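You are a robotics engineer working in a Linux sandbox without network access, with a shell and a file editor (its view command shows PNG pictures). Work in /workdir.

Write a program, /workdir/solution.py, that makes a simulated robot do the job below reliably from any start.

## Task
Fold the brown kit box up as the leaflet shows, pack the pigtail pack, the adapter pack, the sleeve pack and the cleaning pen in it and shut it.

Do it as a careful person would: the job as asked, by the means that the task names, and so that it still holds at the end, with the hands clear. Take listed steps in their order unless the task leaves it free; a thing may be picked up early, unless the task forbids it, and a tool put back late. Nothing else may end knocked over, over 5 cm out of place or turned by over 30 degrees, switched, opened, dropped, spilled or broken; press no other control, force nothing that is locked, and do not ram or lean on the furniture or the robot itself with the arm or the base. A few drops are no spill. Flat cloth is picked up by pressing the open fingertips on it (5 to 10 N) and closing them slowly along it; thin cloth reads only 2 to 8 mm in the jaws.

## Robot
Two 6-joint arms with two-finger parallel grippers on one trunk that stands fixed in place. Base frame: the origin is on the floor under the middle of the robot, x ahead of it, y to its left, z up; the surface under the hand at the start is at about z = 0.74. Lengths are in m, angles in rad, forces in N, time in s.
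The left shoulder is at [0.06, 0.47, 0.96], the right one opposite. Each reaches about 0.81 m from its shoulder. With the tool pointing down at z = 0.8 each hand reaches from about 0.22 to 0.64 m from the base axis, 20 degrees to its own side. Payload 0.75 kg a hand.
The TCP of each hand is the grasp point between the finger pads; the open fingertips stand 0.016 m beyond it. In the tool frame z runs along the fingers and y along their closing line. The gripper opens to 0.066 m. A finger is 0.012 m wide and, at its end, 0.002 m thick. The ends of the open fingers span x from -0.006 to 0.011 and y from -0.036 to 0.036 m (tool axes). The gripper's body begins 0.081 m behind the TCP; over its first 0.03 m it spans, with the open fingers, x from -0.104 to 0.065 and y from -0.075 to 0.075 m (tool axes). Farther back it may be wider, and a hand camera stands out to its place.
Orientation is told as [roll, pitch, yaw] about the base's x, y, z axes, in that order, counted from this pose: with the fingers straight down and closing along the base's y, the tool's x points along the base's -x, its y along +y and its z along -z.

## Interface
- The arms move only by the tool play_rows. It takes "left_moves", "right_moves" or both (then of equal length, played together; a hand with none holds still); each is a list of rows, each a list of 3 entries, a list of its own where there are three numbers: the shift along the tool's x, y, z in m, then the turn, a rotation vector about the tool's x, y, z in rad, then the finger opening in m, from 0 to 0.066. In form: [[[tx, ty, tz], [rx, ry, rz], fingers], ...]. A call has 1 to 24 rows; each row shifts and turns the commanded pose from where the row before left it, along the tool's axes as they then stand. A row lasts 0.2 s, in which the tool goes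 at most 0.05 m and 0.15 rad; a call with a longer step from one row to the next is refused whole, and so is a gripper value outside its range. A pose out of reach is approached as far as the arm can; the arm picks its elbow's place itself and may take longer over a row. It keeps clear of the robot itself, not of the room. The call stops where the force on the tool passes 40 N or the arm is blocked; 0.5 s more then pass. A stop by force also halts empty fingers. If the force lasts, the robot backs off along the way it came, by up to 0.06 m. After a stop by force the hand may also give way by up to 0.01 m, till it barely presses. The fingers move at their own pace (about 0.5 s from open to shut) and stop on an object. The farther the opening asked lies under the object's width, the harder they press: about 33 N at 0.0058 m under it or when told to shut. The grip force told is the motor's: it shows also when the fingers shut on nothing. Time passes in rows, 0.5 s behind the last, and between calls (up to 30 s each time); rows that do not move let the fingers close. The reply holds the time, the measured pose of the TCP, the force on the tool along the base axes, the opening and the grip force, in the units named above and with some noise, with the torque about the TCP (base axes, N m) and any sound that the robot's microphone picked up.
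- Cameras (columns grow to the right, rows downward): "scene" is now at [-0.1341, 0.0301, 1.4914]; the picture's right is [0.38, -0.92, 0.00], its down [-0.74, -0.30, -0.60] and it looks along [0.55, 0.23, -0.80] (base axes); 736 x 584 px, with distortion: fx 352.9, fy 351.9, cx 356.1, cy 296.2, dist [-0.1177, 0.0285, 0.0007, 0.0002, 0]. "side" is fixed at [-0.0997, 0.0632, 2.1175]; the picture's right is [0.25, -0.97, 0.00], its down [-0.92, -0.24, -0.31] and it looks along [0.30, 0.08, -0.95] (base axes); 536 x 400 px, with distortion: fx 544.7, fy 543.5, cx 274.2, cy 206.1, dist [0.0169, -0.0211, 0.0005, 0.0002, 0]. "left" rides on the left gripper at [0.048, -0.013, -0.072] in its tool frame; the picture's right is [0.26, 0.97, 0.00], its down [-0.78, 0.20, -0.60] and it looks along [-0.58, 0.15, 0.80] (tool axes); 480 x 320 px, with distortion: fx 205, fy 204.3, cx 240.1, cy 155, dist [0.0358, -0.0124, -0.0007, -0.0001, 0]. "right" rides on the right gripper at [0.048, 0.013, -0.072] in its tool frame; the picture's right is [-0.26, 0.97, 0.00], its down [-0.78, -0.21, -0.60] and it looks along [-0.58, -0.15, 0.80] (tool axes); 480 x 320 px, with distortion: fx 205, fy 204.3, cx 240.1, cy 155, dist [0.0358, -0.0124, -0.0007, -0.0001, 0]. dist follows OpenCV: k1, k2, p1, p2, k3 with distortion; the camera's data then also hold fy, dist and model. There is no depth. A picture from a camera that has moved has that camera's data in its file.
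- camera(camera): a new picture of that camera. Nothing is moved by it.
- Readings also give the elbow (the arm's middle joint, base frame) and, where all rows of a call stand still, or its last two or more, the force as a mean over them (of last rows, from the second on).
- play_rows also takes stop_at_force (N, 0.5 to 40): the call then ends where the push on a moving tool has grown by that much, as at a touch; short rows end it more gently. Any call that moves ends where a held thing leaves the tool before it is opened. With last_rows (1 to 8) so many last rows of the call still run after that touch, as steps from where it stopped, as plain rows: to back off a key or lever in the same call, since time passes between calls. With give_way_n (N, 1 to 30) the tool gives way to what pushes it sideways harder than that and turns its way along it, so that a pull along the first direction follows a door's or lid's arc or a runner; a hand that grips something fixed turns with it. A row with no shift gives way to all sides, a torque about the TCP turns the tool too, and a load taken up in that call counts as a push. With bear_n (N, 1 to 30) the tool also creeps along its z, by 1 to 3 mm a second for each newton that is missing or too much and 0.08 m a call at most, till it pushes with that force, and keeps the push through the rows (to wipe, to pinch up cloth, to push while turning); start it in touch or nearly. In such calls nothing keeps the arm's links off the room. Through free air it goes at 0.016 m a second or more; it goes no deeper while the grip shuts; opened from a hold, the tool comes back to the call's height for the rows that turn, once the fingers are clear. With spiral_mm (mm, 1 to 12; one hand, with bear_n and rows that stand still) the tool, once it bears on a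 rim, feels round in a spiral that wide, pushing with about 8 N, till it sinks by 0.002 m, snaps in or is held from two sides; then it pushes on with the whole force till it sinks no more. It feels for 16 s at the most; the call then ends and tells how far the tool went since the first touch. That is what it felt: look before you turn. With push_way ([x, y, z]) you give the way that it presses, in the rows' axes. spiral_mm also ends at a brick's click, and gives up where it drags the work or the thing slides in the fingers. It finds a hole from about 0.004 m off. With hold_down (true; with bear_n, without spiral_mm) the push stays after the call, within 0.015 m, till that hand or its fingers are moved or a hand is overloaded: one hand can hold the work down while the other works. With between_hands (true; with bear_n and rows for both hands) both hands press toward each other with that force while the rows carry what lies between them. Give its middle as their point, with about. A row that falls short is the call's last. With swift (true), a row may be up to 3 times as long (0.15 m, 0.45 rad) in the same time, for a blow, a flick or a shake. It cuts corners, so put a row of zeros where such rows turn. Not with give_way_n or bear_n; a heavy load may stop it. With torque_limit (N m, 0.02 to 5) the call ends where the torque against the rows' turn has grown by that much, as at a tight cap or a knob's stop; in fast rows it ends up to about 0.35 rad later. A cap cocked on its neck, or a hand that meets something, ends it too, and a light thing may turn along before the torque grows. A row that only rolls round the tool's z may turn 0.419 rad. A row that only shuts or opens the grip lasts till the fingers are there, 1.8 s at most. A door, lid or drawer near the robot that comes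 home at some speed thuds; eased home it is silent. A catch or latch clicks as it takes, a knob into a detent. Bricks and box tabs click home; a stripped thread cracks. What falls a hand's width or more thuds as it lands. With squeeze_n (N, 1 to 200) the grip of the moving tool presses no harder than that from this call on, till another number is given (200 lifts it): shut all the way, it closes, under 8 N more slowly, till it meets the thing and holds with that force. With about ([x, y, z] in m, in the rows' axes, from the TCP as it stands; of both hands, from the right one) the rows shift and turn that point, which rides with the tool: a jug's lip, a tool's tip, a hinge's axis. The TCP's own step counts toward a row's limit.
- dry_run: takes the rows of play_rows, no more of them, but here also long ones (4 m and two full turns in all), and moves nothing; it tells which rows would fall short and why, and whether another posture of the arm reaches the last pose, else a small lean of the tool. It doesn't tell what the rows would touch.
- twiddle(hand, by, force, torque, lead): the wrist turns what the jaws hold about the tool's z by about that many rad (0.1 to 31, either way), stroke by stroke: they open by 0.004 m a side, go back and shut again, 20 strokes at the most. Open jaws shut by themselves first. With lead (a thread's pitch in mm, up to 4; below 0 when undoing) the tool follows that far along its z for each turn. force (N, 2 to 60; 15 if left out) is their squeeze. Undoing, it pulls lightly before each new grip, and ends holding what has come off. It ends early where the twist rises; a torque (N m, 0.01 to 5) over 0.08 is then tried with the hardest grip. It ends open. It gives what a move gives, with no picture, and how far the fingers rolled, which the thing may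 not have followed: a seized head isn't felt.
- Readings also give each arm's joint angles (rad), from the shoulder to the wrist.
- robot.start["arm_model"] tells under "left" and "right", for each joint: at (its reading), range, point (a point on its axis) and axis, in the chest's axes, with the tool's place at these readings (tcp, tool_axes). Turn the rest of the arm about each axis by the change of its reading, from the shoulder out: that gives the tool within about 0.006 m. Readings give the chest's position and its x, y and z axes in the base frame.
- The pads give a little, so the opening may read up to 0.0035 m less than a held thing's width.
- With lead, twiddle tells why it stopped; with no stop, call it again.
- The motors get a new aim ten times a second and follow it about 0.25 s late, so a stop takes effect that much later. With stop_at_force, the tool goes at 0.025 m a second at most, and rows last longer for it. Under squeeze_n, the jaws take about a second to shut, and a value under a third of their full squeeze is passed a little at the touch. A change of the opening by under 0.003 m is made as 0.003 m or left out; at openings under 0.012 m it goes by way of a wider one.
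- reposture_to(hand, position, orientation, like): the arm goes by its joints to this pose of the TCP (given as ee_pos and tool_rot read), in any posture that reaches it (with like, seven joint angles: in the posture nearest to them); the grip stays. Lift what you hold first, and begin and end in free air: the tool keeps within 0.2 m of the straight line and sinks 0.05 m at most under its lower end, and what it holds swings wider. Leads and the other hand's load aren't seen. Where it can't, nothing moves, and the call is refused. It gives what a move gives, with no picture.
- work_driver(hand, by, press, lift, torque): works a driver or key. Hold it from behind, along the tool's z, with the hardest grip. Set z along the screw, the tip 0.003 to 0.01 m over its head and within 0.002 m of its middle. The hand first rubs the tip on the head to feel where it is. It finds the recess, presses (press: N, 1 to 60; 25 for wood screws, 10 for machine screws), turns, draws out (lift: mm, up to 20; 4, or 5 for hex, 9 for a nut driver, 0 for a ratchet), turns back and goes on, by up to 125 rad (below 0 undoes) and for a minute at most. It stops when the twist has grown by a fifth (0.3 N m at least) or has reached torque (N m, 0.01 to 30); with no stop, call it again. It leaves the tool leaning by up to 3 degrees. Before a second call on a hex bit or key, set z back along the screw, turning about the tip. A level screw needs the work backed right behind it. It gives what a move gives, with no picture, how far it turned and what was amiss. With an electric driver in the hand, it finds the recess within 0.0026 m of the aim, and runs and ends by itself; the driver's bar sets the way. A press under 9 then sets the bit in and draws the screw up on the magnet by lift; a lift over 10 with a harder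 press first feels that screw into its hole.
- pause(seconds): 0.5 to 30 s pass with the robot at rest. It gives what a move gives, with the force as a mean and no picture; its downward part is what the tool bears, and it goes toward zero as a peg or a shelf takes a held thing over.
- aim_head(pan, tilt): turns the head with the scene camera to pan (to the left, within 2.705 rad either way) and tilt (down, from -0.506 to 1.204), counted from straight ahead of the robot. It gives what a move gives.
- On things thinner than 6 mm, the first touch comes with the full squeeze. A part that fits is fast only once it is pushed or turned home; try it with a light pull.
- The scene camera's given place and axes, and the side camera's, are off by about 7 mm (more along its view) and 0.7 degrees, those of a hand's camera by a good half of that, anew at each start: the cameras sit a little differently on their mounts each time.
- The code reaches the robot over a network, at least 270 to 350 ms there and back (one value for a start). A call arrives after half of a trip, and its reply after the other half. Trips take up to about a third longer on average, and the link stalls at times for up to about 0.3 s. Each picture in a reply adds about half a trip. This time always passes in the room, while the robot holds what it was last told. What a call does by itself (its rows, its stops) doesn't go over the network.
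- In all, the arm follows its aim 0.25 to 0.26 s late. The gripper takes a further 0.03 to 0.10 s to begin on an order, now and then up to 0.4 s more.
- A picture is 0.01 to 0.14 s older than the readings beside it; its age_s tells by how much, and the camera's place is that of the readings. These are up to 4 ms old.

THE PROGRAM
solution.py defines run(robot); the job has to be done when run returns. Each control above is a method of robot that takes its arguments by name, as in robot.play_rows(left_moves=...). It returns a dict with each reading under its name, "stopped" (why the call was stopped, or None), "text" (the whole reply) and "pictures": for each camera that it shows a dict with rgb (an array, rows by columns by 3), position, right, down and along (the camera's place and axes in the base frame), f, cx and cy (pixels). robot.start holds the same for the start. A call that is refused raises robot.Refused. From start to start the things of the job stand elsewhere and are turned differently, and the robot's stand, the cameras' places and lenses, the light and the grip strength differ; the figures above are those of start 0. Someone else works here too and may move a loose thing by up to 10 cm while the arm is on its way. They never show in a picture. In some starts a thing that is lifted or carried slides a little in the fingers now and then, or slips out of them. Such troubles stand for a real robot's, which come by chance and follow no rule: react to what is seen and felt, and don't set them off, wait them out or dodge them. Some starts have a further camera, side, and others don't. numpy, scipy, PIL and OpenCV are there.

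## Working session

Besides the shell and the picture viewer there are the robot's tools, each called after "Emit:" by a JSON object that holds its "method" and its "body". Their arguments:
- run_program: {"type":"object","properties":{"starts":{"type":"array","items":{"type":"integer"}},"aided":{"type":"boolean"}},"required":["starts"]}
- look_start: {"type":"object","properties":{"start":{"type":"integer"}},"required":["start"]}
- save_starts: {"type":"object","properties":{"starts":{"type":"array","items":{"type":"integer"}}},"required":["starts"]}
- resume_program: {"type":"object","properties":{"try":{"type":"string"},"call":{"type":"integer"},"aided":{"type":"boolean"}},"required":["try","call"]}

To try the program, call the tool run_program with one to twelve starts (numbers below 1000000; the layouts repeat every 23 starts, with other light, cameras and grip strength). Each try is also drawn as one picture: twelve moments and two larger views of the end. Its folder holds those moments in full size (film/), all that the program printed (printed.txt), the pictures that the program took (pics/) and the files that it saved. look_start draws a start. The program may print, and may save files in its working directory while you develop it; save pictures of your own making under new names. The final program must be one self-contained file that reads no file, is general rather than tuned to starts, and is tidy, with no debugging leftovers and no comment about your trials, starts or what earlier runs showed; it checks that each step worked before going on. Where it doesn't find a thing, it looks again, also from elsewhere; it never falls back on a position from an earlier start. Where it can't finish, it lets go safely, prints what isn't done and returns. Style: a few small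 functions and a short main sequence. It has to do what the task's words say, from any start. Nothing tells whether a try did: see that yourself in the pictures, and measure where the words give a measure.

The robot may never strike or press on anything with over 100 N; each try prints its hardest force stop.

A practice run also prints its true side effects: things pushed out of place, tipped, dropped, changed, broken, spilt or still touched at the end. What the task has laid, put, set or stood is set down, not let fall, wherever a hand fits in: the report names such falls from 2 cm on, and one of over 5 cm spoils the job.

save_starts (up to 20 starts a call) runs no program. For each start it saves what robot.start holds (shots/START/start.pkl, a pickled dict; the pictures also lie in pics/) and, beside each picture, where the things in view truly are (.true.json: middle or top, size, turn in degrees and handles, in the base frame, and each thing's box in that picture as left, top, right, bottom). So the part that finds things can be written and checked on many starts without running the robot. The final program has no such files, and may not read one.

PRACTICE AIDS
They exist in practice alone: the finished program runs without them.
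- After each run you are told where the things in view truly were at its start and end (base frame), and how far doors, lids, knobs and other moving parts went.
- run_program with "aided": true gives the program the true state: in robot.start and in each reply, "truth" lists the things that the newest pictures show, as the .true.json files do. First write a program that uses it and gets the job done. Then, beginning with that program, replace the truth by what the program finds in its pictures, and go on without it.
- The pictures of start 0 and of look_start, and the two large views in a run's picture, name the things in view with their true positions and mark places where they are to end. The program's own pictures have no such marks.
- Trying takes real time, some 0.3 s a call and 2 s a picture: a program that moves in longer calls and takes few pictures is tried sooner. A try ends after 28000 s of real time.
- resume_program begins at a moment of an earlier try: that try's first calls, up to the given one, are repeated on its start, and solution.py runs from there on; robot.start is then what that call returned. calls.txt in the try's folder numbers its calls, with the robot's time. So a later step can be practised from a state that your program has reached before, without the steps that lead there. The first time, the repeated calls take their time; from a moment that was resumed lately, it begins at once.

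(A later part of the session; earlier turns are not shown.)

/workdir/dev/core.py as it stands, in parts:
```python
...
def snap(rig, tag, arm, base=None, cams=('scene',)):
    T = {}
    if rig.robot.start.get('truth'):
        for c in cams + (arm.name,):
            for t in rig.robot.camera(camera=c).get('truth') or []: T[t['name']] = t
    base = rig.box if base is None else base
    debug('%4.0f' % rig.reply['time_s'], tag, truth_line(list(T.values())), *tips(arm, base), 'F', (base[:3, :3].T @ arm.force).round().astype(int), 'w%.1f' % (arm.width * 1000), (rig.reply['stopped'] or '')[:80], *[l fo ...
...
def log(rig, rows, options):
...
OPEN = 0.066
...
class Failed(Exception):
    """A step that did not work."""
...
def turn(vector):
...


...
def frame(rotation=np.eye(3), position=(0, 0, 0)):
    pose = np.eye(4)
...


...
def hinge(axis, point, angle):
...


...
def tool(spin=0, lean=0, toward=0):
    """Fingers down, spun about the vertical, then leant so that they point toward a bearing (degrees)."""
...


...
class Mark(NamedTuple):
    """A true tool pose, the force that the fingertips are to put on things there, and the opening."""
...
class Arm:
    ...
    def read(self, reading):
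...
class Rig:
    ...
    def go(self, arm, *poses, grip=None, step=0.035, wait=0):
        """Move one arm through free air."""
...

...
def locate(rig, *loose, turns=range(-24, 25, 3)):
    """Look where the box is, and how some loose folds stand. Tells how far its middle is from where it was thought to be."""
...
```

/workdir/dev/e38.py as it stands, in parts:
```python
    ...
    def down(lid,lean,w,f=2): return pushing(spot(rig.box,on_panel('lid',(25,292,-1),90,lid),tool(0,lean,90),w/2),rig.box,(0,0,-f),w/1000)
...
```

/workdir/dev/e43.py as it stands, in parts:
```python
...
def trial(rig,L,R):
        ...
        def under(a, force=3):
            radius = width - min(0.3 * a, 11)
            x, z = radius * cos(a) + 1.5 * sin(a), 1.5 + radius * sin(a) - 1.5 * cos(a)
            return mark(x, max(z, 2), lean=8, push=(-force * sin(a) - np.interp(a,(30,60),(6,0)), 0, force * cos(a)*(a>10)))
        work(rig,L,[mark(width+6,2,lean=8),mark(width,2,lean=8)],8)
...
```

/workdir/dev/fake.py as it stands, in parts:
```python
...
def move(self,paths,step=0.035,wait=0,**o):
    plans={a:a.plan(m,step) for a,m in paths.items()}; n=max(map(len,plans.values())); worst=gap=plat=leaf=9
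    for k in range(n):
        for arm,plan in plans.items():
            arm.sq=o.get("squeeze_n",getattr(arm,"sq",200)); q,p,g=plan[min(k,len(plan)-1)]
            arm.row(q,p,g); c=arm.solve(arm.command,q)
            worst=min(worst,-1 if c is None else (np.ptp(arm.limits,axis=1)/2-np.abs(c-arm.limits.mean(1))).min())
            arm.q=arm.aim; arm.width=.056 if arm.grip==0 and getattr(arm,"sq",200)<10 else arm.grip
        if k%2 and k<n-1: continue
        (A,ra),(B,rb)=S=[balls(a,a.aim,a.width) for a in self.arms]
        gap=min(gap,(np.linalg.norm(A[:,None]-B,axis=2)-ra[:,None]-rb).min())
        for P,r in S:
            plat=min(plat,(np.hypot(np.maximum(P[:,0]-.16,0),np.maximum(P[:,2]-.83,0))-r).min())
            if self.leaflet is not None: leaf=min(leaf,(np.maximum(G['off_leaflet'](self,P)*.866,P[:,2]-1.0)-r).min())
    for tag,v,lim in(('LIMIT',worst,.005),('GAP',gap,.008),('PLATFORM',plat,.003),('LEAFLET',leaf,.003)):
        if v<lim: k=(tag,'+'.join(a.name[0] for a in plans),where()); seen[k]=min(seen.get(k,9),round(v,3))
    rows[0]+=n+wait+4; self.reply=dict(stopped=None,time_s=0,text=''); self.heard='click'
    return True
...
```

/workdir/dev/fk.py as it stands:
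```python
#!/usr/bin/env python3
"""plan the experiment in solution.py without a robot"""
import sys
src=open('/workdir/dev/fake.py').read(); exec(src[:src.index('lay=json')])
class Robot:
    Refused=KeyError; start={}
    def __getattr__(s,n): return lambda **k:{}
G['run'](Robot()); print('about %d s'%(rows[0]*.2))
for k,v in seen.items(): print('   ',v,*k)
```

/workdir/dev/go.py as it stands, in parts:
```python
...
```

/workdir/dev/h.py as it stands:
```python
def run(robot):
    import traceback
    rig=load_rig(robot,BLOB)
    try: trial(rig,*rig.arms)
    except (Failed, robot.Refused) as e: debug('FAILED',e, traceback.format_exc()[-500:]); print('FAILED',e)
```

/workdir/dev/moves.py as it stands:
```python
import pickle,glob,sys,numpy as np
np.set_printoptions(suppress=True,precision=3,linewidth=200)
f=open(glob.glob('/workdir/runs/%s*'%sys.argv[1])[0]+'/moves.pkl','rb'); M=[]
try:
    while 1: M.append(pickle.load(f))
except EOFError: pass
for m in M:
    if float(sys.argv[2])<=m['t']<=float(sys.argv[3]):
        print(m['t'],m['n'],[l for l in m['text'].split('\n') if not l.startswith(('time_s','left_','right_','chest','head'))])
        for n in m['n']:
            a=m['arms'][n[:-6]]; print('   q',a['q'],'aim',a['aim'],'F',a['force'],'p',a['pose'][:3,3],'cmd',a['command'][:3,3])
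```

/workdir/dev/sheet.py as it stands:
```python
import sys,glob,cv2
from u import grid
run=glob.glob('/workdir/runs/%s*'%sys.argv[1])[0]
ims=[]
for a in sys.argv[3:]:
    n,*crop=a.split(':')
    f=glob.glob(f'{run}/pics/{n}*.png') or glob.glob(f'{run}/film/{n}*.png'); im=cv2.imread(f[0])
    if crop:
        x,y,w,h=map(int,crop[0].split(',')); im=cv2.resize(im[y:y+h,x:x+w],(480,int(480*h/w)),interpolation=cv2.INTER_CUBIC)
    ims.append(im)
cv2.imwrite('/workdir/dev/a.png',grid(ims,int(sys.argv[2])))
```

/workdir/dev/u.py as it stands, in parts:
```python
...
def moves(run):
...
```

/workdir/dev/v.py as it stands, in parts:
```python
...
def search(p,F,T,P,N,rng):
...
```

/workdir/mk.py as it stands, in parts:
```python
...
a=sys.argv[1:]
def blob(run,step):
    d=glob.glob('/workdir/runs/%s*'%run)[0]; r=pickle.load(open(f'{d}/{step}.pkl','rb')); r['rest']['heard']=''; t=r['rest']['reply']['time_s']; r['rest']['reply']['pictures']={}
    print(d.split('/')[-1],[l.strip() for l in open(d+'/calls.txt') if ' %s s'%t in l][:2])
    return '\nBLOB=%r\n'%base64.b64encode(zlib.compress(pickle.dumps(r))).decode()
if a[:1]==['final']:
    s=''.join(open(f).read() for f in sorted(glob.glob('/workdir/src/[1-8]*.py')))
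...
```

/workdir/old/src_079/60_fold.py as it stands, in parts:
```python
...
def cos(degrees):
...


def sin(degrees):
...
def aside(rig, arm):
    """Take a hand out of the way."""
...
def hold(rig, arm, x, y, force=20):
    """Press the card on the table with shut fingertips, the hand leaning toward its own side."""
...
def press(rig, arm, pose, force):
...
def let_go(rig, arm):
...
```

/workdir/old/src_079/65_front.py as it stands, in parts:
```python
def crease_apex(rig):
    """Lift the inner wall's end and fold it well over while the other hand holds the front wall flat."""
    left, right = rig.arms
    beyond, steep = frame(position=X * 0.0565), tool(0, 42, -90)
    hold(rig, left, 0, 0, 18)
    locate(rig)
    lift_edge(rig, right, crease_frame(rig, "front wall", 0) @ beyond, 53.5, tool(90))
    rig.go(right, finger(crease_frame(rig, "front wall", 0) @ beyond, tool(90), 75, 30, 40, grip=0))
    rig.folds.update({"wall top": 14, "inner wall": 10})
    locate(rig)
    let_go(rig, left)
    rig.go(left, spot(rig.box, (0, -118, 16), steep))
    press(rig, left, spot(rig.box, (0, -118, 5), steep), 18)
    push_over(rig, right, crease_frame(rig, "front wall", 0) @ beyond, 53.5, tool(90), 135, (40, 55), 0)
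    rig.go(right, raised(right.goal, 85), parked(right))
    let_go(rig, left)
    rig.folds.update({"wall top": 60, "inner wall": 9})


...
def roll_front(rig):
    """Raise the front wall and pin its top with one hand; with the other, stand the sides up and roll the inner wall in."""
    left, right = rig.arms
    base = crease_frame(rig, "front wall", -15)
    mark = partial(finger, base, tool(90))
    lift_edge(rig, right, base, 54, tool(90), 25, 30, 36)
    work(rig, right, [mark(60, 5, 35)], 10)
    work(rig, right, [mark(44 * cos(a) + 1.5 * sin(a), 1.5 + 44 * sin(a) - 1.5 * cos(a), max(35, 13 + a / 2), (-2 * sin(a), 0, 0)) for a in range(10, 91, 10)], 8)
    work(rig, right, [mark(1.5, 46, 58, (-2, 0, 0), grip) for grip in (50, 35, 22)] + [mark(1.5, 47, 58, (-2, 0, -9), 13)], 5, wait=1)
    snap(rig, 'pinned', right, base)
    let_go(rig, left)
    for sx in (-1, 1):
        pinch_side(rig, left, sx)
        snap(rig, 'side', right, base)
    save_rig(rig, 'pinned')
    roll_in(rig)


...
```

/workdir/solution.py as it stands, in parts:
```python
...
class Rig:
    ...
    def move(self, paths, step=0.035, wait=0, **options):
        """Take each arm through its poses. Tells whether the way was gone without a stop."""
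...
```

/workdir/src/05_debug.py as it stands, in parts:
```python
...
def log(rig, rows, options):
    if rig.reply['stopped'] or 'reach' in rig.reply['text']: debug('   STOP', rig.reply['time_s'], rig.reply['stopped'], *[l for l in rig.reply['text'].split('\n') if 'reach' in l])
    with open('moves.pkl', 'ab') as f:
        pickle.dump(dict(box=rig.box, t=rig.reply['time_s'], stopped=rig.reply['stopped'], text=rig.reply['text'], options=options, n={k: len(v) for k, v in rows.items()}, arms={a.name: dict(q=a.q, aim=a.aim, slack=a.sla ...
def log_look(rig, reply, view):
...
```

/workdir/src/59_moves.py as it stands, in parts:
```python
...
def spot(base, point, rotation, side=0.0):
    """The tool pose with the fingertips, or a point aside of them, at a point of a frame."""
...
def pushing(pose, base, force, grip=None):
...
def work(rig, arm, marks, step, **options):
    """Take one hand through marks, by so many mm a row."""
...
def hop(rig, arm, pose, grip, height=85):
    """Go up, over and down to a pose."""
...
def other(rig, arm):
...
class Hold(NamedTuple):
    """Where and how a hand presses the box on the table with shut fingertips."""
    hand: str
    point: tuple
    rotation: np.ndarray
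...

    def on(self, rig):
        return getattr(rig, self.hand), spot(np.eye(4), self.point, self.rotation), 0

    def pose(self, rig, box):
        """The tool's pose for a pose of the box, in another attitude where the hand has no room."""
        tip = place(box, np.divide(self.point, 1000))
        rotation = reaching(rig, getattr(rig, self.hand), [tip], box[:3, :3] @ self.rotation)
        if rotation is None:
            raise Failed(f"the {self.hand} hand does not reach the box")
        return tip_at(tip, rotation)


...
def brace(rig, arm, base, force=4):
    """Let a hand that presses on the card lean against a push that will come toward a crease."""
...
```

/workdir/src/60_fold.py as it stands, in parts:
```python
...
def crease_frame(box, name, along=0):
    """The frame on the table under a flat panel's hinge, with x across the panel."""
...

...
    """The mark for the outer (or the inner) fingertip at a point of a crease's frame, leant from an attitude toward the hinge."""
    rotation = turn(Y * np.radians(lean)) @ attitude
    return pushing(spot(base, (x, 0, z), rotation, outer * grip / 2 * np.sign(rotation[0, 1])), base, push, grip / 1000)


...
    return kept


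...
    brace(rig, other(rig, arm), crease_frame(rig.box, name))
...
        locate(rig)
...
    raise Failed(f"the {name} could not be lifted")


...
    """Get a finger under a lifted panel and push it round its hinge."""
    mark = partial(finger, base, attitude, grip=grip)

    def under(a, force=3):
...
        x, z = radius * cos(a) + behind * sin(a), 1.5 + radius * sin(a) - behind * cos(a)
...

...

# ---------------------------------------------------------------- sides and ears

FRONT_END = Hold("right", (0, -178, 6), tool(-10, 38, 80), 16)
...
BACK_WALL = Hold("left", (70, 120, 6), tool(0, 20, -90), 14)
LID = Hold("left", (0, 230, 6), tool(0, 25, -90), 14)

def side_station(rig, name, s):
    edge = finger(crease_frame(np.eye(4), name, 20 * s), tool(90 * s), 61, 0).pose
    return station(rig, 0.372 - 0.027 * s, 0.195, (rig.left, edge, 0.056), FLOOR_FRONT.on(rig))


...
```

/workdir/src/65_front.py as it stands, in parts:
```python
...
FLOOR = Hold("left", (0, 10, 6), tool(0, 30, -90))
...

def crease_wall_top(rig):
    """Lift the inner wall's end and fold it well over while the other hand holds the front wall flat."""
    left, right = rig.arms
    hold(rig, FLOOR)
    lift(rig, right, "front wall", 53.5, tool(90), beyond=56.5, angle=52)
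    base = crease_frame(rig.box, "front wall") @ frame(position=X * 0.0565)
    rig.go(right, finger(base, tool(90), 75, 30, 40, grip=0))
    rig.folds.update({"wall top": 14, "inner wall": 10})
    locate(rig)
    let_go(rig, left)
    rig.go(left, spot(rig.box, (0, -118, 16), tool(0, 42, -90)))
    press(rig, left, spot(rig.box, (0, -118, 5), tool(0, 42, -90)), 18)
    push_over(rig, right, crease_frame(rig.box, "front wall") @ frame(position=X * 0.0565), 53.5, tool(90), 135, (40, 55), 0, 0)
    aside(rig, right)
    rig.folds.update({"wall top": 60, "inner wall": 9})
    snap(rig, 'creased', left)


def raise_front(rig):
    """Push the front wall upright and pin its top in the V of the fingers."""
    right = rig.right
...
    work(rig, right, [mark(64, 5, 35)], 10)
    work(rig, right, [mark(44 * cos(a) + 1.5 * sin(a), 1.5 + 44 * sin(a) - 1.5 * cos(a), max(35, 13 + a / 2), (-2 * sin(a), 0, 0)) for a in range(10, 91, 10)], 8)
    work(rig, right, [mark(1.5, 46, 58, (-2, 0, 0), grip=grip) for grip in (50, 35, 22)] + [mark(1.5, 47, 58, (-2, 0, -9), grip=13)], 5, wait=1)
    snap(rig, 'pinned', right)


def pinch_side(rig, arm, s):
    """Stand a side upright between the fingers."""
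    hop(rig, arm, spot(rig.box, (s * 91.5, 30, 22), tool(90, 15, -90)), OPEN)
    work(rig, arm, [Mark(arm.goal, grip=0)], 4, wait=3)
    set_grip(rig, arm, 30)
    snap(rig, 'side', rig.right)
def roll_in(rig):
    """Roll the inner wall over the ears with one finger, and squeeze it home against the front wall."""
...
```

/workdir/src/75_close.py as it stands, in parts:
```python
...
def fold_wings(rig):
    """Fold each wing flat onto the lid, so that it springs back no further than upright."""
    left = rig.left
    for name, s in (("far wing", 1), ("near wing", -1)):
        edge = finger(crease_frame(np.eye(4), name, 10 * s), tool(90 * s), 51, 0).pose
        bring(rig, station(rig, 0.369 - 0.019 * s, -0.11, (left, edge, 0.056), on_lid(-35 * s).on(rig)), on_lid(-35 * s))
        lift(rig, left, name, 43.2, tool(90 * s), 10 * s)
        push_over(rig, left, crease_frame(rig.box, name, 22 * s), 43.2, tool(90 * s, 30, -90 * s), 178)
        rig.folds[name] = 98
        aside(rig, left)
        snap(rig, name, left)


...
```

```bash
cd /workdir; python3 - <<'E'
p='/workdir/src/60_fold.py'; s=open(p).read()
a=s.index('def finger('); b=s.index('# ---------------------------------------------------------------- sides and ears')
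s=s[:a]+'''def finger(base, attitude, x, z, lean=5, push=(0, 0, 0), grip=56, outer=1):
    """The mark for the outer (or the inner) fingertip at a point of a crease's frame, leant from an attitude toward the hinge."""
    rotation = turn(Y * np.radians(lean)) @ attitude
    return pushing(spot(base, (x, 0, z), rotation, outer * grip / 2 * np.sign(rotation[0, 1])), base, push, grip / 1000)


def stroke(rig, arm, mark, width, angle):
    """Bear on a panel's edge with one finger and carry it up without a halt. Tells whether the finger still feels it."""
    outside = arm.goal
    seat = [mark(width, -0.5, push=(-force, 0, -3)) for force in (0, 6)]
    work(rig, arm, [Mark(frame(position=-0.0125 * Z) @ outside, -3 * Z), *seat], 4, wait=1)
    snap(rig, 'seated gf %.1f' % arm.grip_force, arm, mark.args[0], ())
    work(rig, arm, [mark(width * cos(a), width * sin(a), push=(-6, 0, 0)) for a in np.linspace(0, angle, angle // 4)[1:]], 8)
    kept = arm.grip_force > 1.5
    snap(rig, 'lifted gf %.1f' % arm.grip_force, arm, mark.args[0], ())
    work(rig, arm, [mark(width * cos(angle), width * sin(angle)), frame(position=Z * (width * sin(angle) - 12) / 1000) @ outside, outside], 10)
    return kept


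def lift(rig, arm, name, width, attitude, along=0, beyond=0, angle=36, lean=5, clear=9):
    """Lift a panel's edge so that its crease sets a little; the other hand holds the box down."""
    brace(rig, other(rig, arm), crease_frame(rig.box, name))
    for _ in range(6):
        locate(rig)
        mark = partial(finger, crease_frame(rig.box, name, along) @ frame(position=X * beyond / 1000), attitude, lean=lean)
        hop(rig, arm, mark(width + clear, 12).pose, 0.056)
        if stroke(rig, arm, mark, width, angle):
            return snap(rig, 'set', arm, mark.args[0])
    raise Failed(f"the {name} could not be lifted")


def push_over(rig, arm, base, width, attitude, angle, leans=(8, 8), grip=56, bear=6):
    """Get a finger under a lifted panel and push it round its hinge."""
    mark = partial(finger, base, attitude, grip=grip)

    def under(a, force=3):
        radius, behind = width - min(0.3 * a + 0.5 * (6 - bear), 11), 1.5 if grip else 3.5
        x, z = radius * cos(a) + behind * sin(a), 1.5 + radius * sin(a) - behind * cos(a)
        push = -force * sin(a) - np.interp(a, (30, 60), (bear, 0)) * (force > 0), 0, force * cos(a) * (a > 10)
        return mark(x, max(z, 3), np.interp(a, (0, angle), leans), push)

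    work(rig, arm, [mark(width + 10, 5, leans[0]), under(0, 0)] + [under(a) for a in np.linspace(0, angle, angle // 8)], 8, wait=1)
    if angle > 160:
        work(rig, arm, [under(angle, 9)], 8, wait=1)
    snap(rig, 'folded gf %.1f' % arm.grip_force, arm, base)
    work(rig, arm, [under(a, 0) for a in np.linspace(angle, 0.5 * angle, 6)] + [mark(width * cos(0.5 * angle) + 22, width - 8, leans[0])], 12)


'''+s[b:]
s=s.replace('FLOOR_FRONT = Hold("right", (0, -72, 6), tool(-10, 38, 80), 18)','FLOOR_FRONT = Hold("right", (0, -72, 6), tool(-10, 38, 80))')
s=s.replace('tool(0, 20, -90), 16)','tool(0, 20, -90), 14)').replace('tool(0, 25, -90), 16)','tool(0, 25, -90), 14)')
s=s.replace('''        rig.folds[name] = 40
        locate(rig, name)
''','')
s=s.replace("(rig.left, edge, OPEN)","(rig.left, edge, 0.056)")
open(p,'w').write(s)
p='/workdir/src/59_moves.py'; s=open(p).read()
s=s.replace('force: float = 18','force: float = 22')
open(p,'w').write(s)
p='/workdir/src/65_front.py'; s=open(p).read()
s=s.replace('tool(90), beyond=56.5)','tool(90), beyond=56.5, angle=52)').replace('135, (40, 55), 0)','135, (40, 55), 0, 0)')
s=s.replace('lift(rig, right, "front wall", 54, tool(90), -15, lifts=[(25, 7)], lean=30, clear=36)','lift(rig, right, "front wall", 56, tool(90), -15, lean=30, clear=36)')
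s=s.replace('mark = partial(finger, crease_frame(rig.box, "front wall", -15), tool(90))','mark = partial(finger, crease_frame(rig.box, "front wall", -15), tool(90), grip=66)')
s=s.replace('mark(1.5, 46, 58, (-2, 0, 0), grip) for','mark(1.5, 46, 58, (-2, 0, 0), grip=grip) for').replace('mark(1.5, 47, 58, (-2, 0, -9), 13)','mark(1.5, 47, 58, (-2, 0, -9), grip=13)')
s=s.replace('[mark(60, 5, 35)]','[mark(64, 5, 35)]')
open(p,'w').write(s)
p='/workdir/src/75_close.py'; s=open(p).read()
s=s.replace('''    rig.folds["flap"] = 40
    locate(rig, "flap")
''','').replace('''        rig.folds[name] = 40
        locate(rig, name)
''','').replace("(left, edge, OPEN)","(left, edge, 0.056)")
open(p,'w').write(s)
E
./mk.py; python3 dev/fake.py 7 12 0 | tail -12; ./mk.py raise_sides lock_front 080_start12
```

```text
FAILED raising the sides the far side could not be lifted
layout 7 about 137 s cleR (3 s)
FAILED raising the sides the far side could not be lifted
layout 12 about 115 s (1 s)
FAILED raising the sides the far side could not be lifted
layout 0 about 183 s pigR sleR adaR (7 s)
080_start12 ['36 68.5 s play_rows']
```

```bash
cd /workdir; sed -i "s/arm.q=arm.aim; arm.width=/arm.q=arm.aim; arm.grip_force=5; arm.width=/" dev/fake.py; ./mk.py; python3 dev/fake.py 7 12 0 | tail -12; ./mk.py raise_sides lock_front 080_start12
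```

```text
layout 7 about 698 s cleR sleR pigR cleR adaR (8 s)
    0.006 GAP r push_over<crease_wall_top<lock_front
layout 12 about 685 s pigR adaR cleR sleR (6 s)
    0.006 GAP r push_over<crease_wall_top<lock_front
layout 0 about 750 s pigR sleR adaR cleR sleR adaR pigR (13 s)
    0.006 GAP r push_over<crease_wall_top<lock_front
080_start12 ['36 68.5 s play_rows']
```

Emit:
{"method": "resume_program", "body": {"try": "080_start12", "call": 36, "aided": true}}

```text
start 12: the program ran to its end; ended at 485 s after 223 calls; force stops 1, the hardest at 40 N; side effects: none; picture: runs/085_start12/film.png
truly, at the start (base frame, m): brown kit box middle [0.375, 0.16, 0.741], turned 11.0 degrees; pigtail pack middle [0.317, -0.119, 0.75], turned 172.0 degrees; brown kit box inside top [0.375, 0.162, 0.743], turned 11.0 degrees; adapter pack middle [0.568, -0.152, 0.751], turned 118.0 degrees; sleeve pack middle [0.394, -0.238, 0.749], turned 94.0 degrees; cleaning pen middle [0.237, -0.176, 0.749], turned -106.0 degrees; brown kit box left side middle [0.259, 0.137, 0.741], turned to 0.0 degrees (shut 90.0, open 0.0); brown kit box left front ear middle [0.282, 0.021, 0.741], turned to -0.0 degrees (shut 90.0, open 0.0); brown kit box inner wall middle [0.41, -0.014, 0.741], turned to -0.0 degrees (shut 90.0, open 0.0); brown kit box front wall middle [0.398, 0.044, 0.741], turned to -0.0 degrees (shut 90.0, open 0.0); brown kit box wall top middle [0.404, 0.015, 0.741], turned to -0.0 degrees (shut 90.0, open 0.0); brown kit box left back ear middle [0.236, 0.252, 0.741], turned to 0.0 degrees (shut 90.0, open 0.0); brown kit box back wall middle [0.352, 0.276, 0.741], turned to -0.0 degrees (shut 90.0, open 0.0); brown kit box right side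 middle [0.491, 0.183, 0.741], turned to 0.0 degrees (shut 90.0, open 0.0); brown kit box right front ear middle [0.514, 0.068, 0.741], turned to -0.0 degrees (shut 90.0, open 0.0); brown kit box right back ear middle [0.468, 0.298, 0.741], turned to 0.0 degrees (shut 90.0, open 0.0)
truly, at the end (base frame, m): brown kit box middle [0.374, 0.221, 0.741], turned -5.0 degrees; pigtail pack middle [0.317, -0.119, 0.75], turned 172.0 degrees; brown kit box inside top [0.374, 0.222, 0.743], turned -5.0 degrees; adapter pack middle [0.568, -0.152, 0.751], turned 118.0 degrees; sleeve pack middle [0.394, -0.238, 0.749], turned 94.0 degrees; cleaning pen middle [0.237, -0.176, 0.749], turned -106.0 degrees; brown kit box left back ear middle [0.309, 0.313, 0.776], turned to 92.2 degrees (shut 90.0, open 0.0); brown kit box left side middle [0.274, 0.229, 0.767], turned to 70.9 degrees (shut 90.0, open 0.0); brown kit box left lid wing middle [0.286, 0.464, 0.742], turned to 0.1 degrees (shut 90.0, open 0.0); brown kit box back wall middle [0.383, 0.339, 0.742], turned to 0.0 degrees (shut 90.0, open 0.0); brown kit box right back ear middle [0.455, 0.3, 0.777], turned to 94.4 degrees (shut 90.0, open 0.0); brown kit box lid middle [0.393, 0.451, 0.741], turned to -0.0 degrees (shut 90.0, open 0.0); brown kit box left front ear middle [0.292, 0.13, 0.776], turned to 71.7 degrees (shut 90.0, open 0.0); brown kit box inner wall middle [0.364, 0.104, 0.81], turned to 65.0 degrees (shut 90.0, open 0.0); brown kit box right side middle [0.475, 0.212, 0.766], turned to 67.9 degrees (shut 90.0, open 0.0); brown kit box wall top middle [0.363, 0.093, 0.785], turned to 6.2 degrees (shut 90.0, open 0.0)
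truly, parts that move: brown kit box left side turns from 90 (shut) to 0 (open) degrees: 0 at the start, 0 to 131.8 on the way, 70.9 at the end; brown kit box left front ear turns from 90 (shut) to 0 (open) degrees: -0 at the start, -0 to 116.1 on the way, 71.7 at the end; brown kit box inner wall turns from 90 (shut) to 0 (open) degrees: -0 at the start, -0 to 119.9 on the way, 65 at the end; brown kit box front wall turns from 90 (shut) to 0 (open) degrees: -0 at the start, -0.4 to 90.2 on the way, 49.3 at the end; brown kit box wall top turns from 90 (shut) to 0 (open) degrees: -0 at the start, -1 to 16.5 on the way, 6.2 at the end; brown kit box left back ear turns from 90 (shut) to 0 (open) degrees: 0 at the start, 0 to 169.5 on the way, 92.2 at the end; brown kit box back wall turns from 90 (shut) to 0 (open) degrees: -0 at the start, -0.2 to -0 on the way, 0 at the end; brown kit box right side turns from 90 (shut) to 0 (open) degrees: 0 at the start, 0 to 126.4 on the way, 67.9 at the end
FAILED in lock_front the left hand was stopped: stopped in row 9 (left hand): the force on the tool passed its limit at 40 N (the readings are from after the stop); the commanded pose is now the measured one
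```

```bash
cd /workdir; cat > dev/l <<'E'
#!/bin/bash
# l RUN [pattern]: the log, without the routine lines
for d in /workdir/runs/$1*; do echo "## $(basename $d)"; grep -v "^   [cas]\|^   pig\|^   pressed\|^station\|^saved\|^calibration\|^\[\|^ \[\|^leaflet\|^blocking \[\] " $d/log.txt | awk '!/^located/ || /[A-Za-z]=|\{.+\}/' | cut -c1-165 | grep "${2:-.}"; done
E
chmod +x dev/l; dev/l 085
```

```text
## 085_start12
===== raise_sides
 139 seated gf 5.1 [0.347 0.187 1] [52 -1  0] [-5 -1  5] F [17 -5  3] w57.3 
 142 lifted gf 0.1 [0.344 0.188 2] Rs=6 [ 21 -14  27] [-34 -12  34] F [ 9 -6 -5] w55.6 
 153 seated gf 3.3 [0.344 0.188 2] [50  0  0] [-7  0  6] F [11 -1  4] w56.7 
 156 lifted gf 3.1 [0.344 0.188 2] Rs=42 [36  0 29] [-20   0  36] F [15 -4 -6] w56.6 
 159 set [0.344 0.187 2] Rs=18 [59  0 11] [ 4  0 16] F [-6  3  3] w55.6 
 165 folded gf 1.4 [0.344 0.187 2] Rs=126 [-27  -3  35] [-83  -2  43] F [ 9 -4 -2] w56.2 
 173 far side [0.344 0.187 2] Rs=68 [-94 150 322] [-64 197 321] F [ 5 -2  2] w55.6 
 211 seated gf 5.8 [0.400 0.189 2] [-4  2  5] [54  1  0] F [12 -3  4] w58.0 
 214 lifted gf 5.0 [0.400 0.189 2] Ls=33 [-12   1  33] [46  1 28] F [11 -2 -5] w57.8 
 217 set [0.400 0.189 2] Ls=12 [ 7  1 18] [63  1 13] F [0 1 3] w56.2 
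 223 folded gf 1.3 [0.401 0.189 1] Ls=132 [-83   5  42] [-27   5  34] F [ 8 -3  4] w56.6 
 232 near side [0.401 0.189 1] Ls=71 [-151  150  321] [-121  198  320] F [ 1  0 -3] w56.2 
===== fold_ears
 262 ear [0.366 0.195 -3] LFe=116 Ls=75 [-67 -77  36] [-113  -70   36] F [ 5 -8 -4] w46.3 
located [0.366 0.196] -2.8 {} [174, 174] [0.366 0.195 -3] LFe=62 Ls=69
 278 ear [0.366 0.195 -3] RFe=119 Rs=72 [ 65 -79  36] [111 -72  36] F [ 8 -7 -4] w46.5 
located [0.367 0.196] -2.8 {} [244, 244] [0.366 0.195 -3] RFe=64 Rs=65
 295 ear [0.370 0.194 -4] LBe=170 Ls=80 [-97  53  27] [-84  53  27] F [-4  3  2] w13.1 
located [0.371 0.195] -3.8 {} [217, 217] [0.370 0.194 -4] LBe=93 Ls=71
 313 ear [0.361 0.194 -1] RBe=172 [99 59 31] [84 59 31] F [-8  8  9] w14.6 
 324 ears [0.362 0.194 0] RBe=95 [102  59  72] [73 59 73] F [ 3 -1 -3] w29.5 
===== lock_front
 349 seated gf 6.5 [0.362 0.193 0] [53  0 -1] [-5  0  4] F [11 -2  2] w58.2 
 352 lifted gf 0.0 [0.362 0.193 0] IW=4 [ 13 -18  45] [-43 -21  52] F [14 -7  1] w56.2 
 364 seated gf 6.5 [0.362 0.193 0] [53  1 -1] [-5  1  4] F [11 -1  0] w58.1 
 368 lifted gf 2.1 [0.362 0.193 0] IW=46 WT=16 FW=4 [23  0 46] [-33  -1  52] F [16 -6  3] w56.7 
 371 set [0.362 0.193 0] IW=21 WT=4 FW=0 [65  4 12] [ 9  4 16] F [-2  1  4] w56.2 
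located [0.362 0.194] -0.4 {} [224, 224] [0.362 0.193 0] IW=16
 389 folded gf 25.2 [0.363 0.193 0] IW=120 WT=16 LFe=69 RFe=69 [-26  -1  32] F [ 8 -4  6] w0.0 
 397 creased [0.363 0.193 0] WT=6 IW=64 LFe=62 RFe=64 [  -1 -119    2] F [-3  3 29] w0.0 
 425 seated gf 4.5 [0.363 0.192 0] [58  3  1] [ 8  2 29] F [14 -3  2] w57.5 
 428 lifted gf 3.5 [0.363 0.192 0] FW=38 [45  3 35] [-4  2 64] F [ 9 -1 -1] w57.2 
 431 set [0.363 0.192 0] FW=15 [95  1 10] [46  1 38] F [1 0 2] w56.2 
 440 pinned [0.363 0.192 0] IW=56 FW=90 LFe=101 RFe=102 Rs=62 Ls=64 [-14 -90  52] [-14 -82  65] F [ 1  1 15] w15.5 
 454 side [0.363 0.192 0] Ls=76 IW=64 LFe=89 [-14 -92  51] [-14 -83  64] F [ 2 -1 16] w15.7 
 464 side [0.363 0.192 0] Rs=77 IW=82 FW=87 RFe=89 [-14 -93  48] [-14 -84  62] F [ 1 -1 14] w15.9 
   STOP 473.6 stopped in row 9 (left hand): the force on the tool passed its limit at 40 N (the readings are from after the stop); the commanded pose is now the meas
FAILED the left hand was stopped: stopped in row 9 (left hand): the force on the tool passed its limit at 40 N (the readings are from after the stop); the commanded 
    step(rig)
    ~~~~^^^^^
  File "solution.py", line 1217, in lock_front
    roll_in(rig)
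    ~~~~~~~^^^^^
  File "solution.py", line 1195, in roll_in
    work(rig, left, [on_inner_wall(b, 58) for b in (0, 15, 30, 45)] + [on_inner_wall(64, 44)], 6)
    ~~~~^^^^^^^^^^^^^^^^^^^^^^^^^^^^^^^^^^^^^^^^^^^^^^^^^^^^^^^^^^^^^^^^^^^^^^^^^^^^^^^^^^^^^^^^^
  File "solution.py", line 921, in work
    raise Failed(f"the {arm.name} hand was stopped: {rig.reply['stopped']}")
<run_path>.Failed: the left hand was stopped: stopped in row 9 (left hand): the force on the tool passed its limit at 40 N (the readings are from after the stop); th
```

```bash
cd /workdir; ls runs/085_start12/pics | tail -14; grep -n "camera" runs/085_start12/calls.txt | tail -8; python3 dev/moves.py 085 464 476 | cut -c1-200
```

```text
255_right.json
255_right.png
259_scene.json
259_scene.png
260_right.json
260_right.png
267_scene.json
267_scene.png
268_right.json
268_right.png
274_scene.json
274_scene.png
275_right.json
275_right.png
230:230 431.4 s camera
231:231 432.0 s camera
235:235 439.9 s camera
236:236 440.4 s camera
243:243 454.3 s camera
244:244 454.8 s camera
250:250 464.2 s camera
251:251 464.8 s camera
466.4 {'left_moves': 3} ["left joints allow a turn about the tool's z of: [4.887, -1.047]"]
   q [0.435 0.449 1.67  0.343 0.941 1.872] aim [0.437 0.451 1.661 0.332 0.946 1.873] F [-0.5  0.3 -5.1] p [0.453 0.227 0.856] cmd [0.461 0.226 0.869]
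469.9 {'left_moves': 13} ["left joints allow a turn about the tool's z of: [3.142, -2.793]"]
   q [0.594 0.448 1.759 0.709 0.747 0.161] aim [0.587 0.446 1.757 0.7   0.752 0.16 ] F [ 0.7 -0.5  3.2] p [0.406 0.128 0.854] cmd [0.409 0.131 0.852]
470.9 {'left_moves': 1} ["left joints allow a turn about the tool's z of: [3.142, -2.793]"]
   q [0.593 0.467 1.767 0.729 0.726 0.134] aim [0.587 0.465 1.764 0.718 0.733 0.137] F [ 0.4 -0.2  2.7] p [0.405 0.128 0.844] cmd [0.409 0.131 0.842]
473.6 {'left_moves': 14} ["left joints allow a turn about the tool's z of: [3.142, -2.793]", 'stops so far: 1, the hardest at 40 N', 'stopped in row 9 (left hand): the force on the tool passed its lim
   q [0.611 0.525 1.735 0.701 0.685 0.167] aim [0.664 0.64  1.664 0.542 0.665 0.316] F [ 7.7 -4.6  1.3] p [0.412 0.122 0.824] cmd [0.403 0.103 0.778]
475.0 {'right_moves': 3} ["right joints allow a turn about the tool's z of: [3.491, -2.443]", 'stops so far: 1, the hardest at 40 N']
   q [ 0.945  0.848  1.478  1.696  0.508 -0.508] aim [ 0.951  0.853  1.476  1.687  0.525 -0.514] F [ 2.9 -1.3 12.1] p [0.354 0.087 0.803] cmd [0.326 0.083 0.771]
```

```bash
cd /workdir/dev; python3 sheet.py 085 3 259:230,200,200,170 267:230,200,200,170 274:230,200,200,170 260 268 275
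```

```text
(no output)
```

View /workdir/dev/a.png

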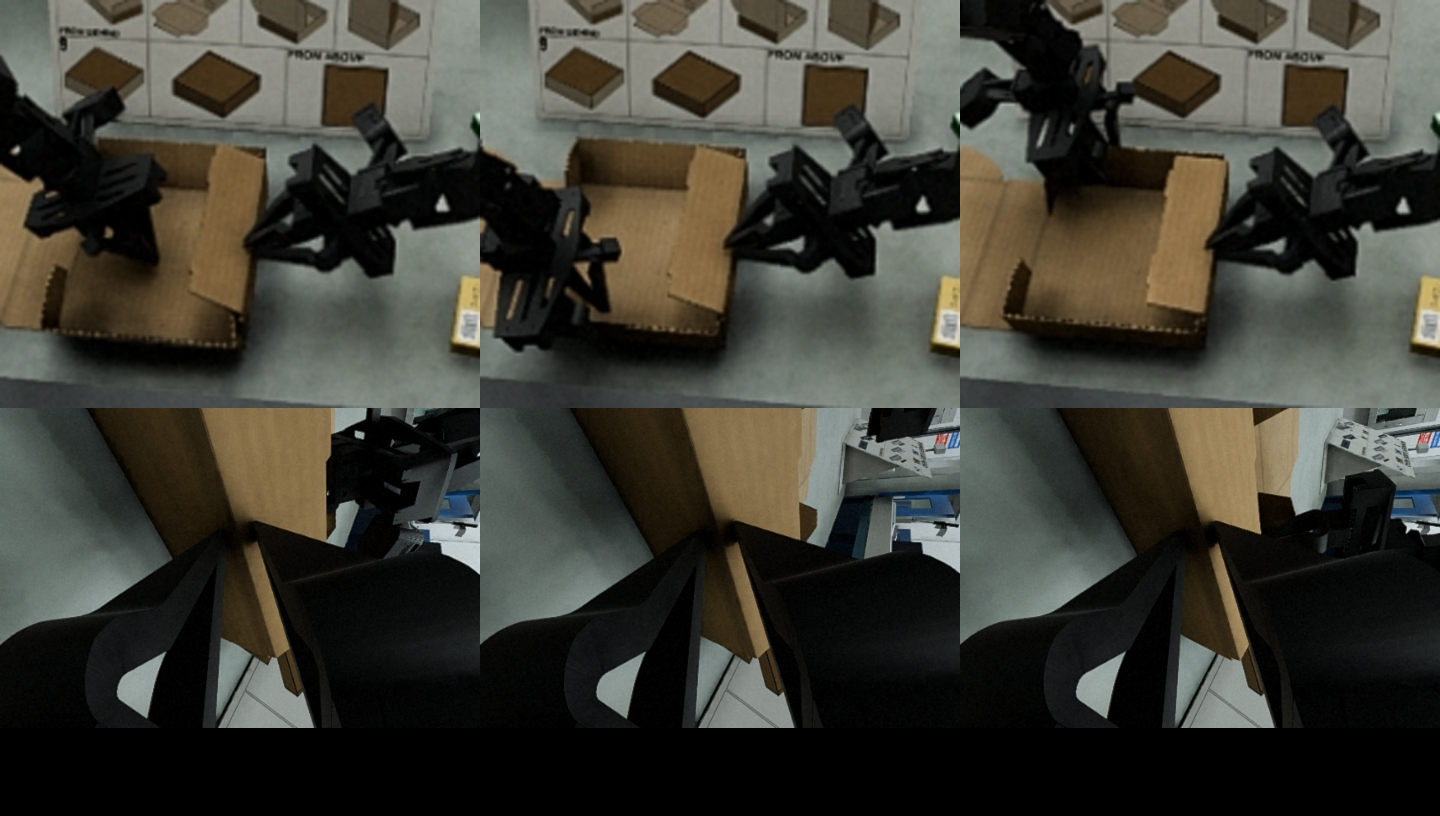

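```bash
cd /workdir; python3 - <<'E'
p='mk.py'; s=open(p).read()
old=s[s.index('def blob('):s.index("if a[:1]==['final']")]
new='''def records(f):
    out=[]; f=open(f,'rb')
    try:
        while 1: out.append(pickle.load(f))
    except EOFError: return out
def blob(run,step):
    d=glob.glob('/workdir/runs/%s*'%run)[0]
    if step[0].isdigit():
        saved=[pickle.load(open(f,'rb')) for f in glob.glob(d+'/*.pkl') if not f.endswith(('moves.pkl','looks.pkl','survey.pkl'))]
        m=[m for m in records(d+'/moves.pkl') if m['t']<=float(step)+.05][-1]; t=m['t']
        saved=sorted((r for r in saved if r['rest']['reply']['time_s']<=t),key=lambda r:r['rest']['reply']['time_s'])
        r=saved[-1] if saved else pickle.loads(zlib.decompress(base64.b64decode(re.search(r"BLOB='(.*)'",open(d+'/solution.py').read()).group(1))))
        r['rest'].update(m.get('rest') or dict(box=m['box'],folds=[l for l in records(d+'/looks.pkl') if l['t']<=t][-1]['folds'])); r['rest']['reply']['time_s']=t
        for arm in r['arms']:
            s=m['arms'][arm['name']]; arm.update({k:v for k,v in s.items() if k!='pose'})
            if 'bend' not in s: arm['width']=arm['grip']=float(re.search(arm['name']+'_grip_width: (.*)',m['text']).group(1))
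    else: r=pickle.load(open(f'{d}/{step}.pkl','rb'))
    r['rest']['heard']=''; t=r['rest']['reply']['time_s']; r['rest']['reply']['pictures']={}
    print(d.split('/')[-1],[l.strip() for l in open(d+'/calls.txt') if ' %s s'%t in l][:2])
    return '\\nBLOB=%r\\n'%base64.b64encode(zlib.compress(pickle.dumps(r))).decode()
'''
open(p,'w').write(s.replace(old,new))
p='src/05_debug.py'; s=open(p).read()
s=s.replace("force=a.force, pose=a.pose) for a in rig.arms})","force=a.force, pose=a.pose, bend=a.bend, grip=a.grip, width=a.width) for a in rig.arms}, rest=dict(box=rig.box, folds=rig.folds, items=rig.items, packed=rig.packed))")
open(p,'w').write(s)
E
cat > dev/e44.py <<'E'
def trial(rig,L,R):
    R.grip=0.013
    base = crease_frame(rig.box, "front wall", 45)
    def on_inner_wall(b, grip, force=3.5, gap=0):
        r = np.interp(b, (0, 60), (40, 44))
        x, z = -6.9 - r * cos(b) - (1.5 + gap) * sin(b), 54.5 - r * sin(b) + (1.5 + gap) * cos(b)
        return finger(base, tool(90), x, z, np.interp(b, (0, 60), (-30, -22)), (force * sin(b), 0, -force * cos(b) - 1), grip, -1)
    hop(rig, L, on_inner_wall(0, 58, 0, 30).pose, 0.058, 100); snap(rig,'over',L,base,('scene','right'))
    for b in (-15,-5,5,12,20,28):
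        rig.move({L:[on_inner_wall(b,58)]},.006); snap(rig,str(b),L,base,('scene','right'))
        if rig.reply['stopped']: break
E
./mk.py dev/e44.py 085 464.2
```

```text
Traceback (most recent call last):
  File "/workdir/./mk.py", line 34, in <module>
    s+=blob(a[1],a[2])+open('/workdir/dev/h.py').read()+open(a[0]).read()
       ~~~~^^^^^^^^^^^
  File "/workdir/./mk.py", line 18, in blob
    r['rest'].update(m.get('rest') or dict(box=m['box'],folds=[l for l in records(d+'/looks.pkl') if l['t']<=t][-1]['folds'])); r['rest']['reply']['time_s']=t
                                                                                                     ^^^^^^^^^
TypeError: '<=' not supported between instances of 'NoneType' and 'float'
```

```bash
cd /workdir; sed -i "s/folds=\[l for l in records(d+'\/looks.pkl') if l\['t'\]<=t\]\[-1\]/folds=records(d+'\/looks.pkl')[-1]/" mk.py; ./mk.py dev/e44.py 085 464.2; python3 dev/fk.py
```

```text
085_start12 ['249 463.9 s play_rows']
about 13 s
```

Emit:
{"method": "resume_program", "body": {"try": "085_start12", "call": 249, "aided": true}}

```text
start 12: the program ran to its end; ended at 489 s after 30 calls; force stops 0; side effects: kit box front is still touched; kit box inner is still touched; picture: runs/086_start12/film.png
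truly, at the start (base frame, m): brown kit box middle [0.375, 0.16, 0.741], turned 11.0 degrees; pigtail pack middle [0.317, -0.119, 0.75], turned 172.0 degrees; brown kit box inside top [0.375, 0.162, 0.743], turned 11.0 degrees; adapter pack middle [0.568, -0.152, 0.751], turned 118.0 degrees; sleeve pack middle [0.394, -0.238, 0.749], turned 94.0 degrees; cleaning pen middle [0.237, -0.176, 0.749], turned -106.0 degrees; brown kit box left side middle [0.259, 0.137, 0.741], turned to 0.0 degrees (shut 90.0, open 0.0); brown kit box left front ear middle [0.282, 0.021, 0.741], turned to -0.0 degrees (shut 90.0, open 0.0); brown kit box inner wall middle [0.41, -0.014, 0.741], turned to -0.0 degrees (shut 90.0, open 0.0); brown kit box front wall middle [0.398, 0.044, 0.741], turned to -0.0 degrees (shut 90.0, open 0.0); brown kit box wall top middle [0.404, 0.015, 0.741], turned to -0.0 degrees (shut 90.0, open 0.0); brown kit box left back ear middle [0.236, 0.252, 0.741], turned to 0.0 degrees (shut 90.0, open 0.0); brown kit box back wall middle [0.352, 0.276, 0.741], turned to -0.0 degrees (shut 90.0, open 0.0); brown kit box right side middle [0.491, 0.183, 0.741], turned to 0.0 degrees (shut 90.0, open 0.0); brown kit box right front ear middle [0.514, 0.068, 0.741], turned to -0.0 degrees (shut 90.0, open 0.0); brown kit box right back ear middle [0.468, 0.298, 0.741], turned to 0.0 degrees (shut 90.0, open 0.0)
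truly, at the end (base frame, m): brown kit box middle [0.362, 0.191, 0.745], turned 0.0 degrees; pigtail pack middle [0.317, -0.119, 0.75], turned 172.0 degrees; brown kit box inside top [0.362, 0.193, 0.747], turned 0.0 degrees; adapter pack middle [0.568, -0.152, 0.751], turned 118.0 degrees; sleeve pack middle [0.394, -0.238, 0.749], turned 94.0 degrees; cleaning pen middle [0.237, -0.176, 0.749], turned -106.0 degrees; brown kit box wall top middle [0.362, 0.098, 0.798], turned to 10.6 degrees (shut 90.0, open 0.0); brown kit box front wall middle [0.362, 0.098, 0.768], turned to 89.7 degrees (shut 90.0, open 0.0); brown kit box inner wall middle [0.362, 0.12, 0.786], turned to 116.0 degrees (shut 90.0, open 0.0); brown kit box right front ear middle [0.427, 0.101, 0.771], turned to 89.6 degrees (shut 90.0, open 0.0); brown kit box left front ear middle [0.296, 0.102, 0.771], turned to 89.6 degrees (shut 90.0, open 0.0); brown kit box right side middle [0.457, 0.189, 0.771], turned to 83.5 degrees (shut 90.0, open 0.0); brown kit box left side middle [0.268, 0.191, 0.771], turned to 83.5 degrees (shut 90.0, open 0.0); brown kit box right back ear middle [0.428, 0.275, 0.778], turned to 94.7 degrees (shut 90.0, open 0.0); brown kit box left back ear middle [0.298, 0.277, 0.778], turned to 92.5 degrees (shut 90.0, open 0.0); brown kit box back wall middle [0.363, 0.309, 0.749], turned to -2.0 degrees (shut 90.0, open 0.0)
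truly, parts that move: brown kit box left side turns from 90 (shut) to 0 (open) degrees: 0 at the start, 0 to 131.8 on the way, 83.5 at the end; brown kit box left front ear turns from 90 (shut) to 0 (open) degrees: -0 at the start, -0 to 116.1 on the way, 89.6 at the end; brown kit box inner wall turns from 90 (shut) to 0 (open) degrees: -0 at the start, -0 to 119.9 on the way, 116 at the end; brown kit box front wall turns from 90 (shut) to 0 (open) degrees: -0 at the start, -0.4 to 90.2 on the way, 89.7 at the end; brown kit box wall top turns from 90 (shut) to 0 (open) degrees: -0 at the start, -1 to 16.5 on the way, 10.6 at the end; brown kit box left back ear turns from 90 (shut) to 0 (open) degrees: 0 at the start, 0 to 169.5 on the way, 92.5 at the end; brown kit box back wall turns from 90 (shut) to 0 (open) degrees: -0 at the start, -2 to -0 on the way, -2 at the end; brown kit box right side turns from 90 (shut) to 0 (open) degrees: 0 at the start, 0 to 126.4 on the way, 83.5 at the end
```

```bash
cd /workdir; dev/l 086; ls runs/086*/pics | grep png | tr '\n' ' '
```

```text
## 086_start12
 470 over [0.363 0.192 0] WT=6 IW=86 FW=87 LFe=89 RFe=89 Rs=78 Ls=78 RBe=95 LBe=92 [  5  -2 113] [-45  -3  84] F [-2 -3  2] w57.8 
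 473 -15 [0.363 0.192 0] [ 2 -1 91] [-47  -1  62] F [-1 -2  5] w57.5 
 476 -5 [0.363 0.192 0] IW=93 [ 3  0 88] [-47  -1  59] F [-1  0  9] w57.6 
 479 5 [0.363 0.192 0] IW=99 Rs=81 Ls=81 [ 3  0 82] [-47  -1  54] F [-4 -4 10] w57.5 
 482 12 [0.363 0.192 0 tilt 1] IW=104 [ 4  0 76] [-46   0  48] F [-4 -5  9] w57.7 
 485 20 [0.362 0.191 0 tilt 1] WT=9 IW=110 [ 7 -1 69] [-44  -1  42] F [-7 -5  8] w57.7 
 488 28 [0.362 0.191 0 tilt 2] FW=90 IW=116 Rs=84 Ls=84 [12 -3 61] [-40  -3  35] F [-6 -6  5] w57.8 
298_scene.png 299_right.png 300_left.png 302_scene.png 303_right.png 304_left.png 306_scene.png 307_right.png 308_left.png 310_scene.png 311_right.png 312_left.png 314_scene.png 315_right.png 316_left.png 318_scene.png 319_right.png 320_left.png 322_scene.png 323_right.png 324_left.png 
```

```bash
cd /workdir; python3 - <<'E'
p='/workdir/src/65_front.py'; s=open(p).read()
a=s.index('def crease_wall_top'); b=s.index('def raise_front')
s=s[:a]+'''def crease_wall_top(rig):
    """Lift the inner wall and push it over close to its root, so that the narrow wall top takes the fold."""
    left, right = rig.arms
    hold(rig, FLOOR)
    lift(rig, right, "wall top", 57, tool(90), angle=48)
    rig.go(right, finger(crease_frame(rig.box, "wall top"), tool(90), 80, 25, 52))
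    rig.folds.update({"wall top": 10, "inner wall": 10})
    locate(rig)
    let_go(rig, left)
    rig.go(left, spot(rig.box, (20, -126, 16), tool(0, 42, -90)))
    press(rig, left, spot(rig.box, (20, -126, 5), tool(0, 42, -90)), 22)
    bend_root(rig)
    aside(rig, right)
    rig.folds.update({"wall top": 45, "inner wall": 20})
    snap(rig, 'creased', left)


def bend_root(rig):
    right = rig.right
    mark = partial(finger, crease_frame(rig.box, "wall top", -15), tool(90), lean=52)

    def at_root(a, force):
        radius = np.interp(a, (30, 115), (18, 23))
        return mark(radius * cos(a), radius * sin(a), push=(-force * sin(a), 0, force * cos(a)))

    work(rig, right, [mark(66, 5), mark(40, 5), mark(22, 7)], 8)
    snap(rig, 'under gf %.1f' % right.grip_force, right, mark.args[0])
    for part in ((30, 40), (50, 60), (70, 80), (90, 100), (110, 120)):
        work(rig, right, [at_root(a, 9) for a in part], 4, wait=1)
        snap(rig, 'root gf %.1f' % right.grip_force, right, mark.args[0])
    work(rig, right, [at_root(120, 0), mark(15, 22), mark(60, 25)], 8)


'''+s[b:]
open(p,'w').write(s)
p='/workdir/src/60_fold.py'; s=open(p).read()
s=s.replace("along=0, beyond=0, angle=36","along=0, angle=36").replace(" @ frame(position=X * beyond / 1000)","")
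s=s.replace(", leans=(8, 8), grip=56, bear=6):",", leans=(8, 8)):").replace("    mark = partial(finger, base, attitude, grip=grip)\n","    mark = partial(finger, base, attitude)\n")
s=s.replace("""        radius, behind = width - min(0.3 * a + 0.5 * (6 - bear), 11), 1.5 if grip else 3.5
        x, z = radius * cos(a) + behind * sin(a), 1.5 + radius * sin(a) - behind * cos(a)
""","""        radius = width - min(0.3 * a, 11)
        x, z = radius * cos(a) + 1.5 * sin(a), 1.5 + radius * sin(a) - 1.5 * cos(a)
""").replace("(bear, 0))","(6, 0))")
open(p,'w').write(s)
E
cat > dev/e45.py <<'E'
def trial(rig,L,R):
    crease_wall_top(rig)
    hold(rig, FLOOR)
    raise_front(rig)
    for s in (-1, 1):
        pinch_side(rig, rig.left, s)
    roll_in(rig)
E
./mk.py dev/e45.py 085 lock_front; python3 dev/fk.py
```

```text
085_start12 ['170 323.5 s play_rows']
about 136 s
```

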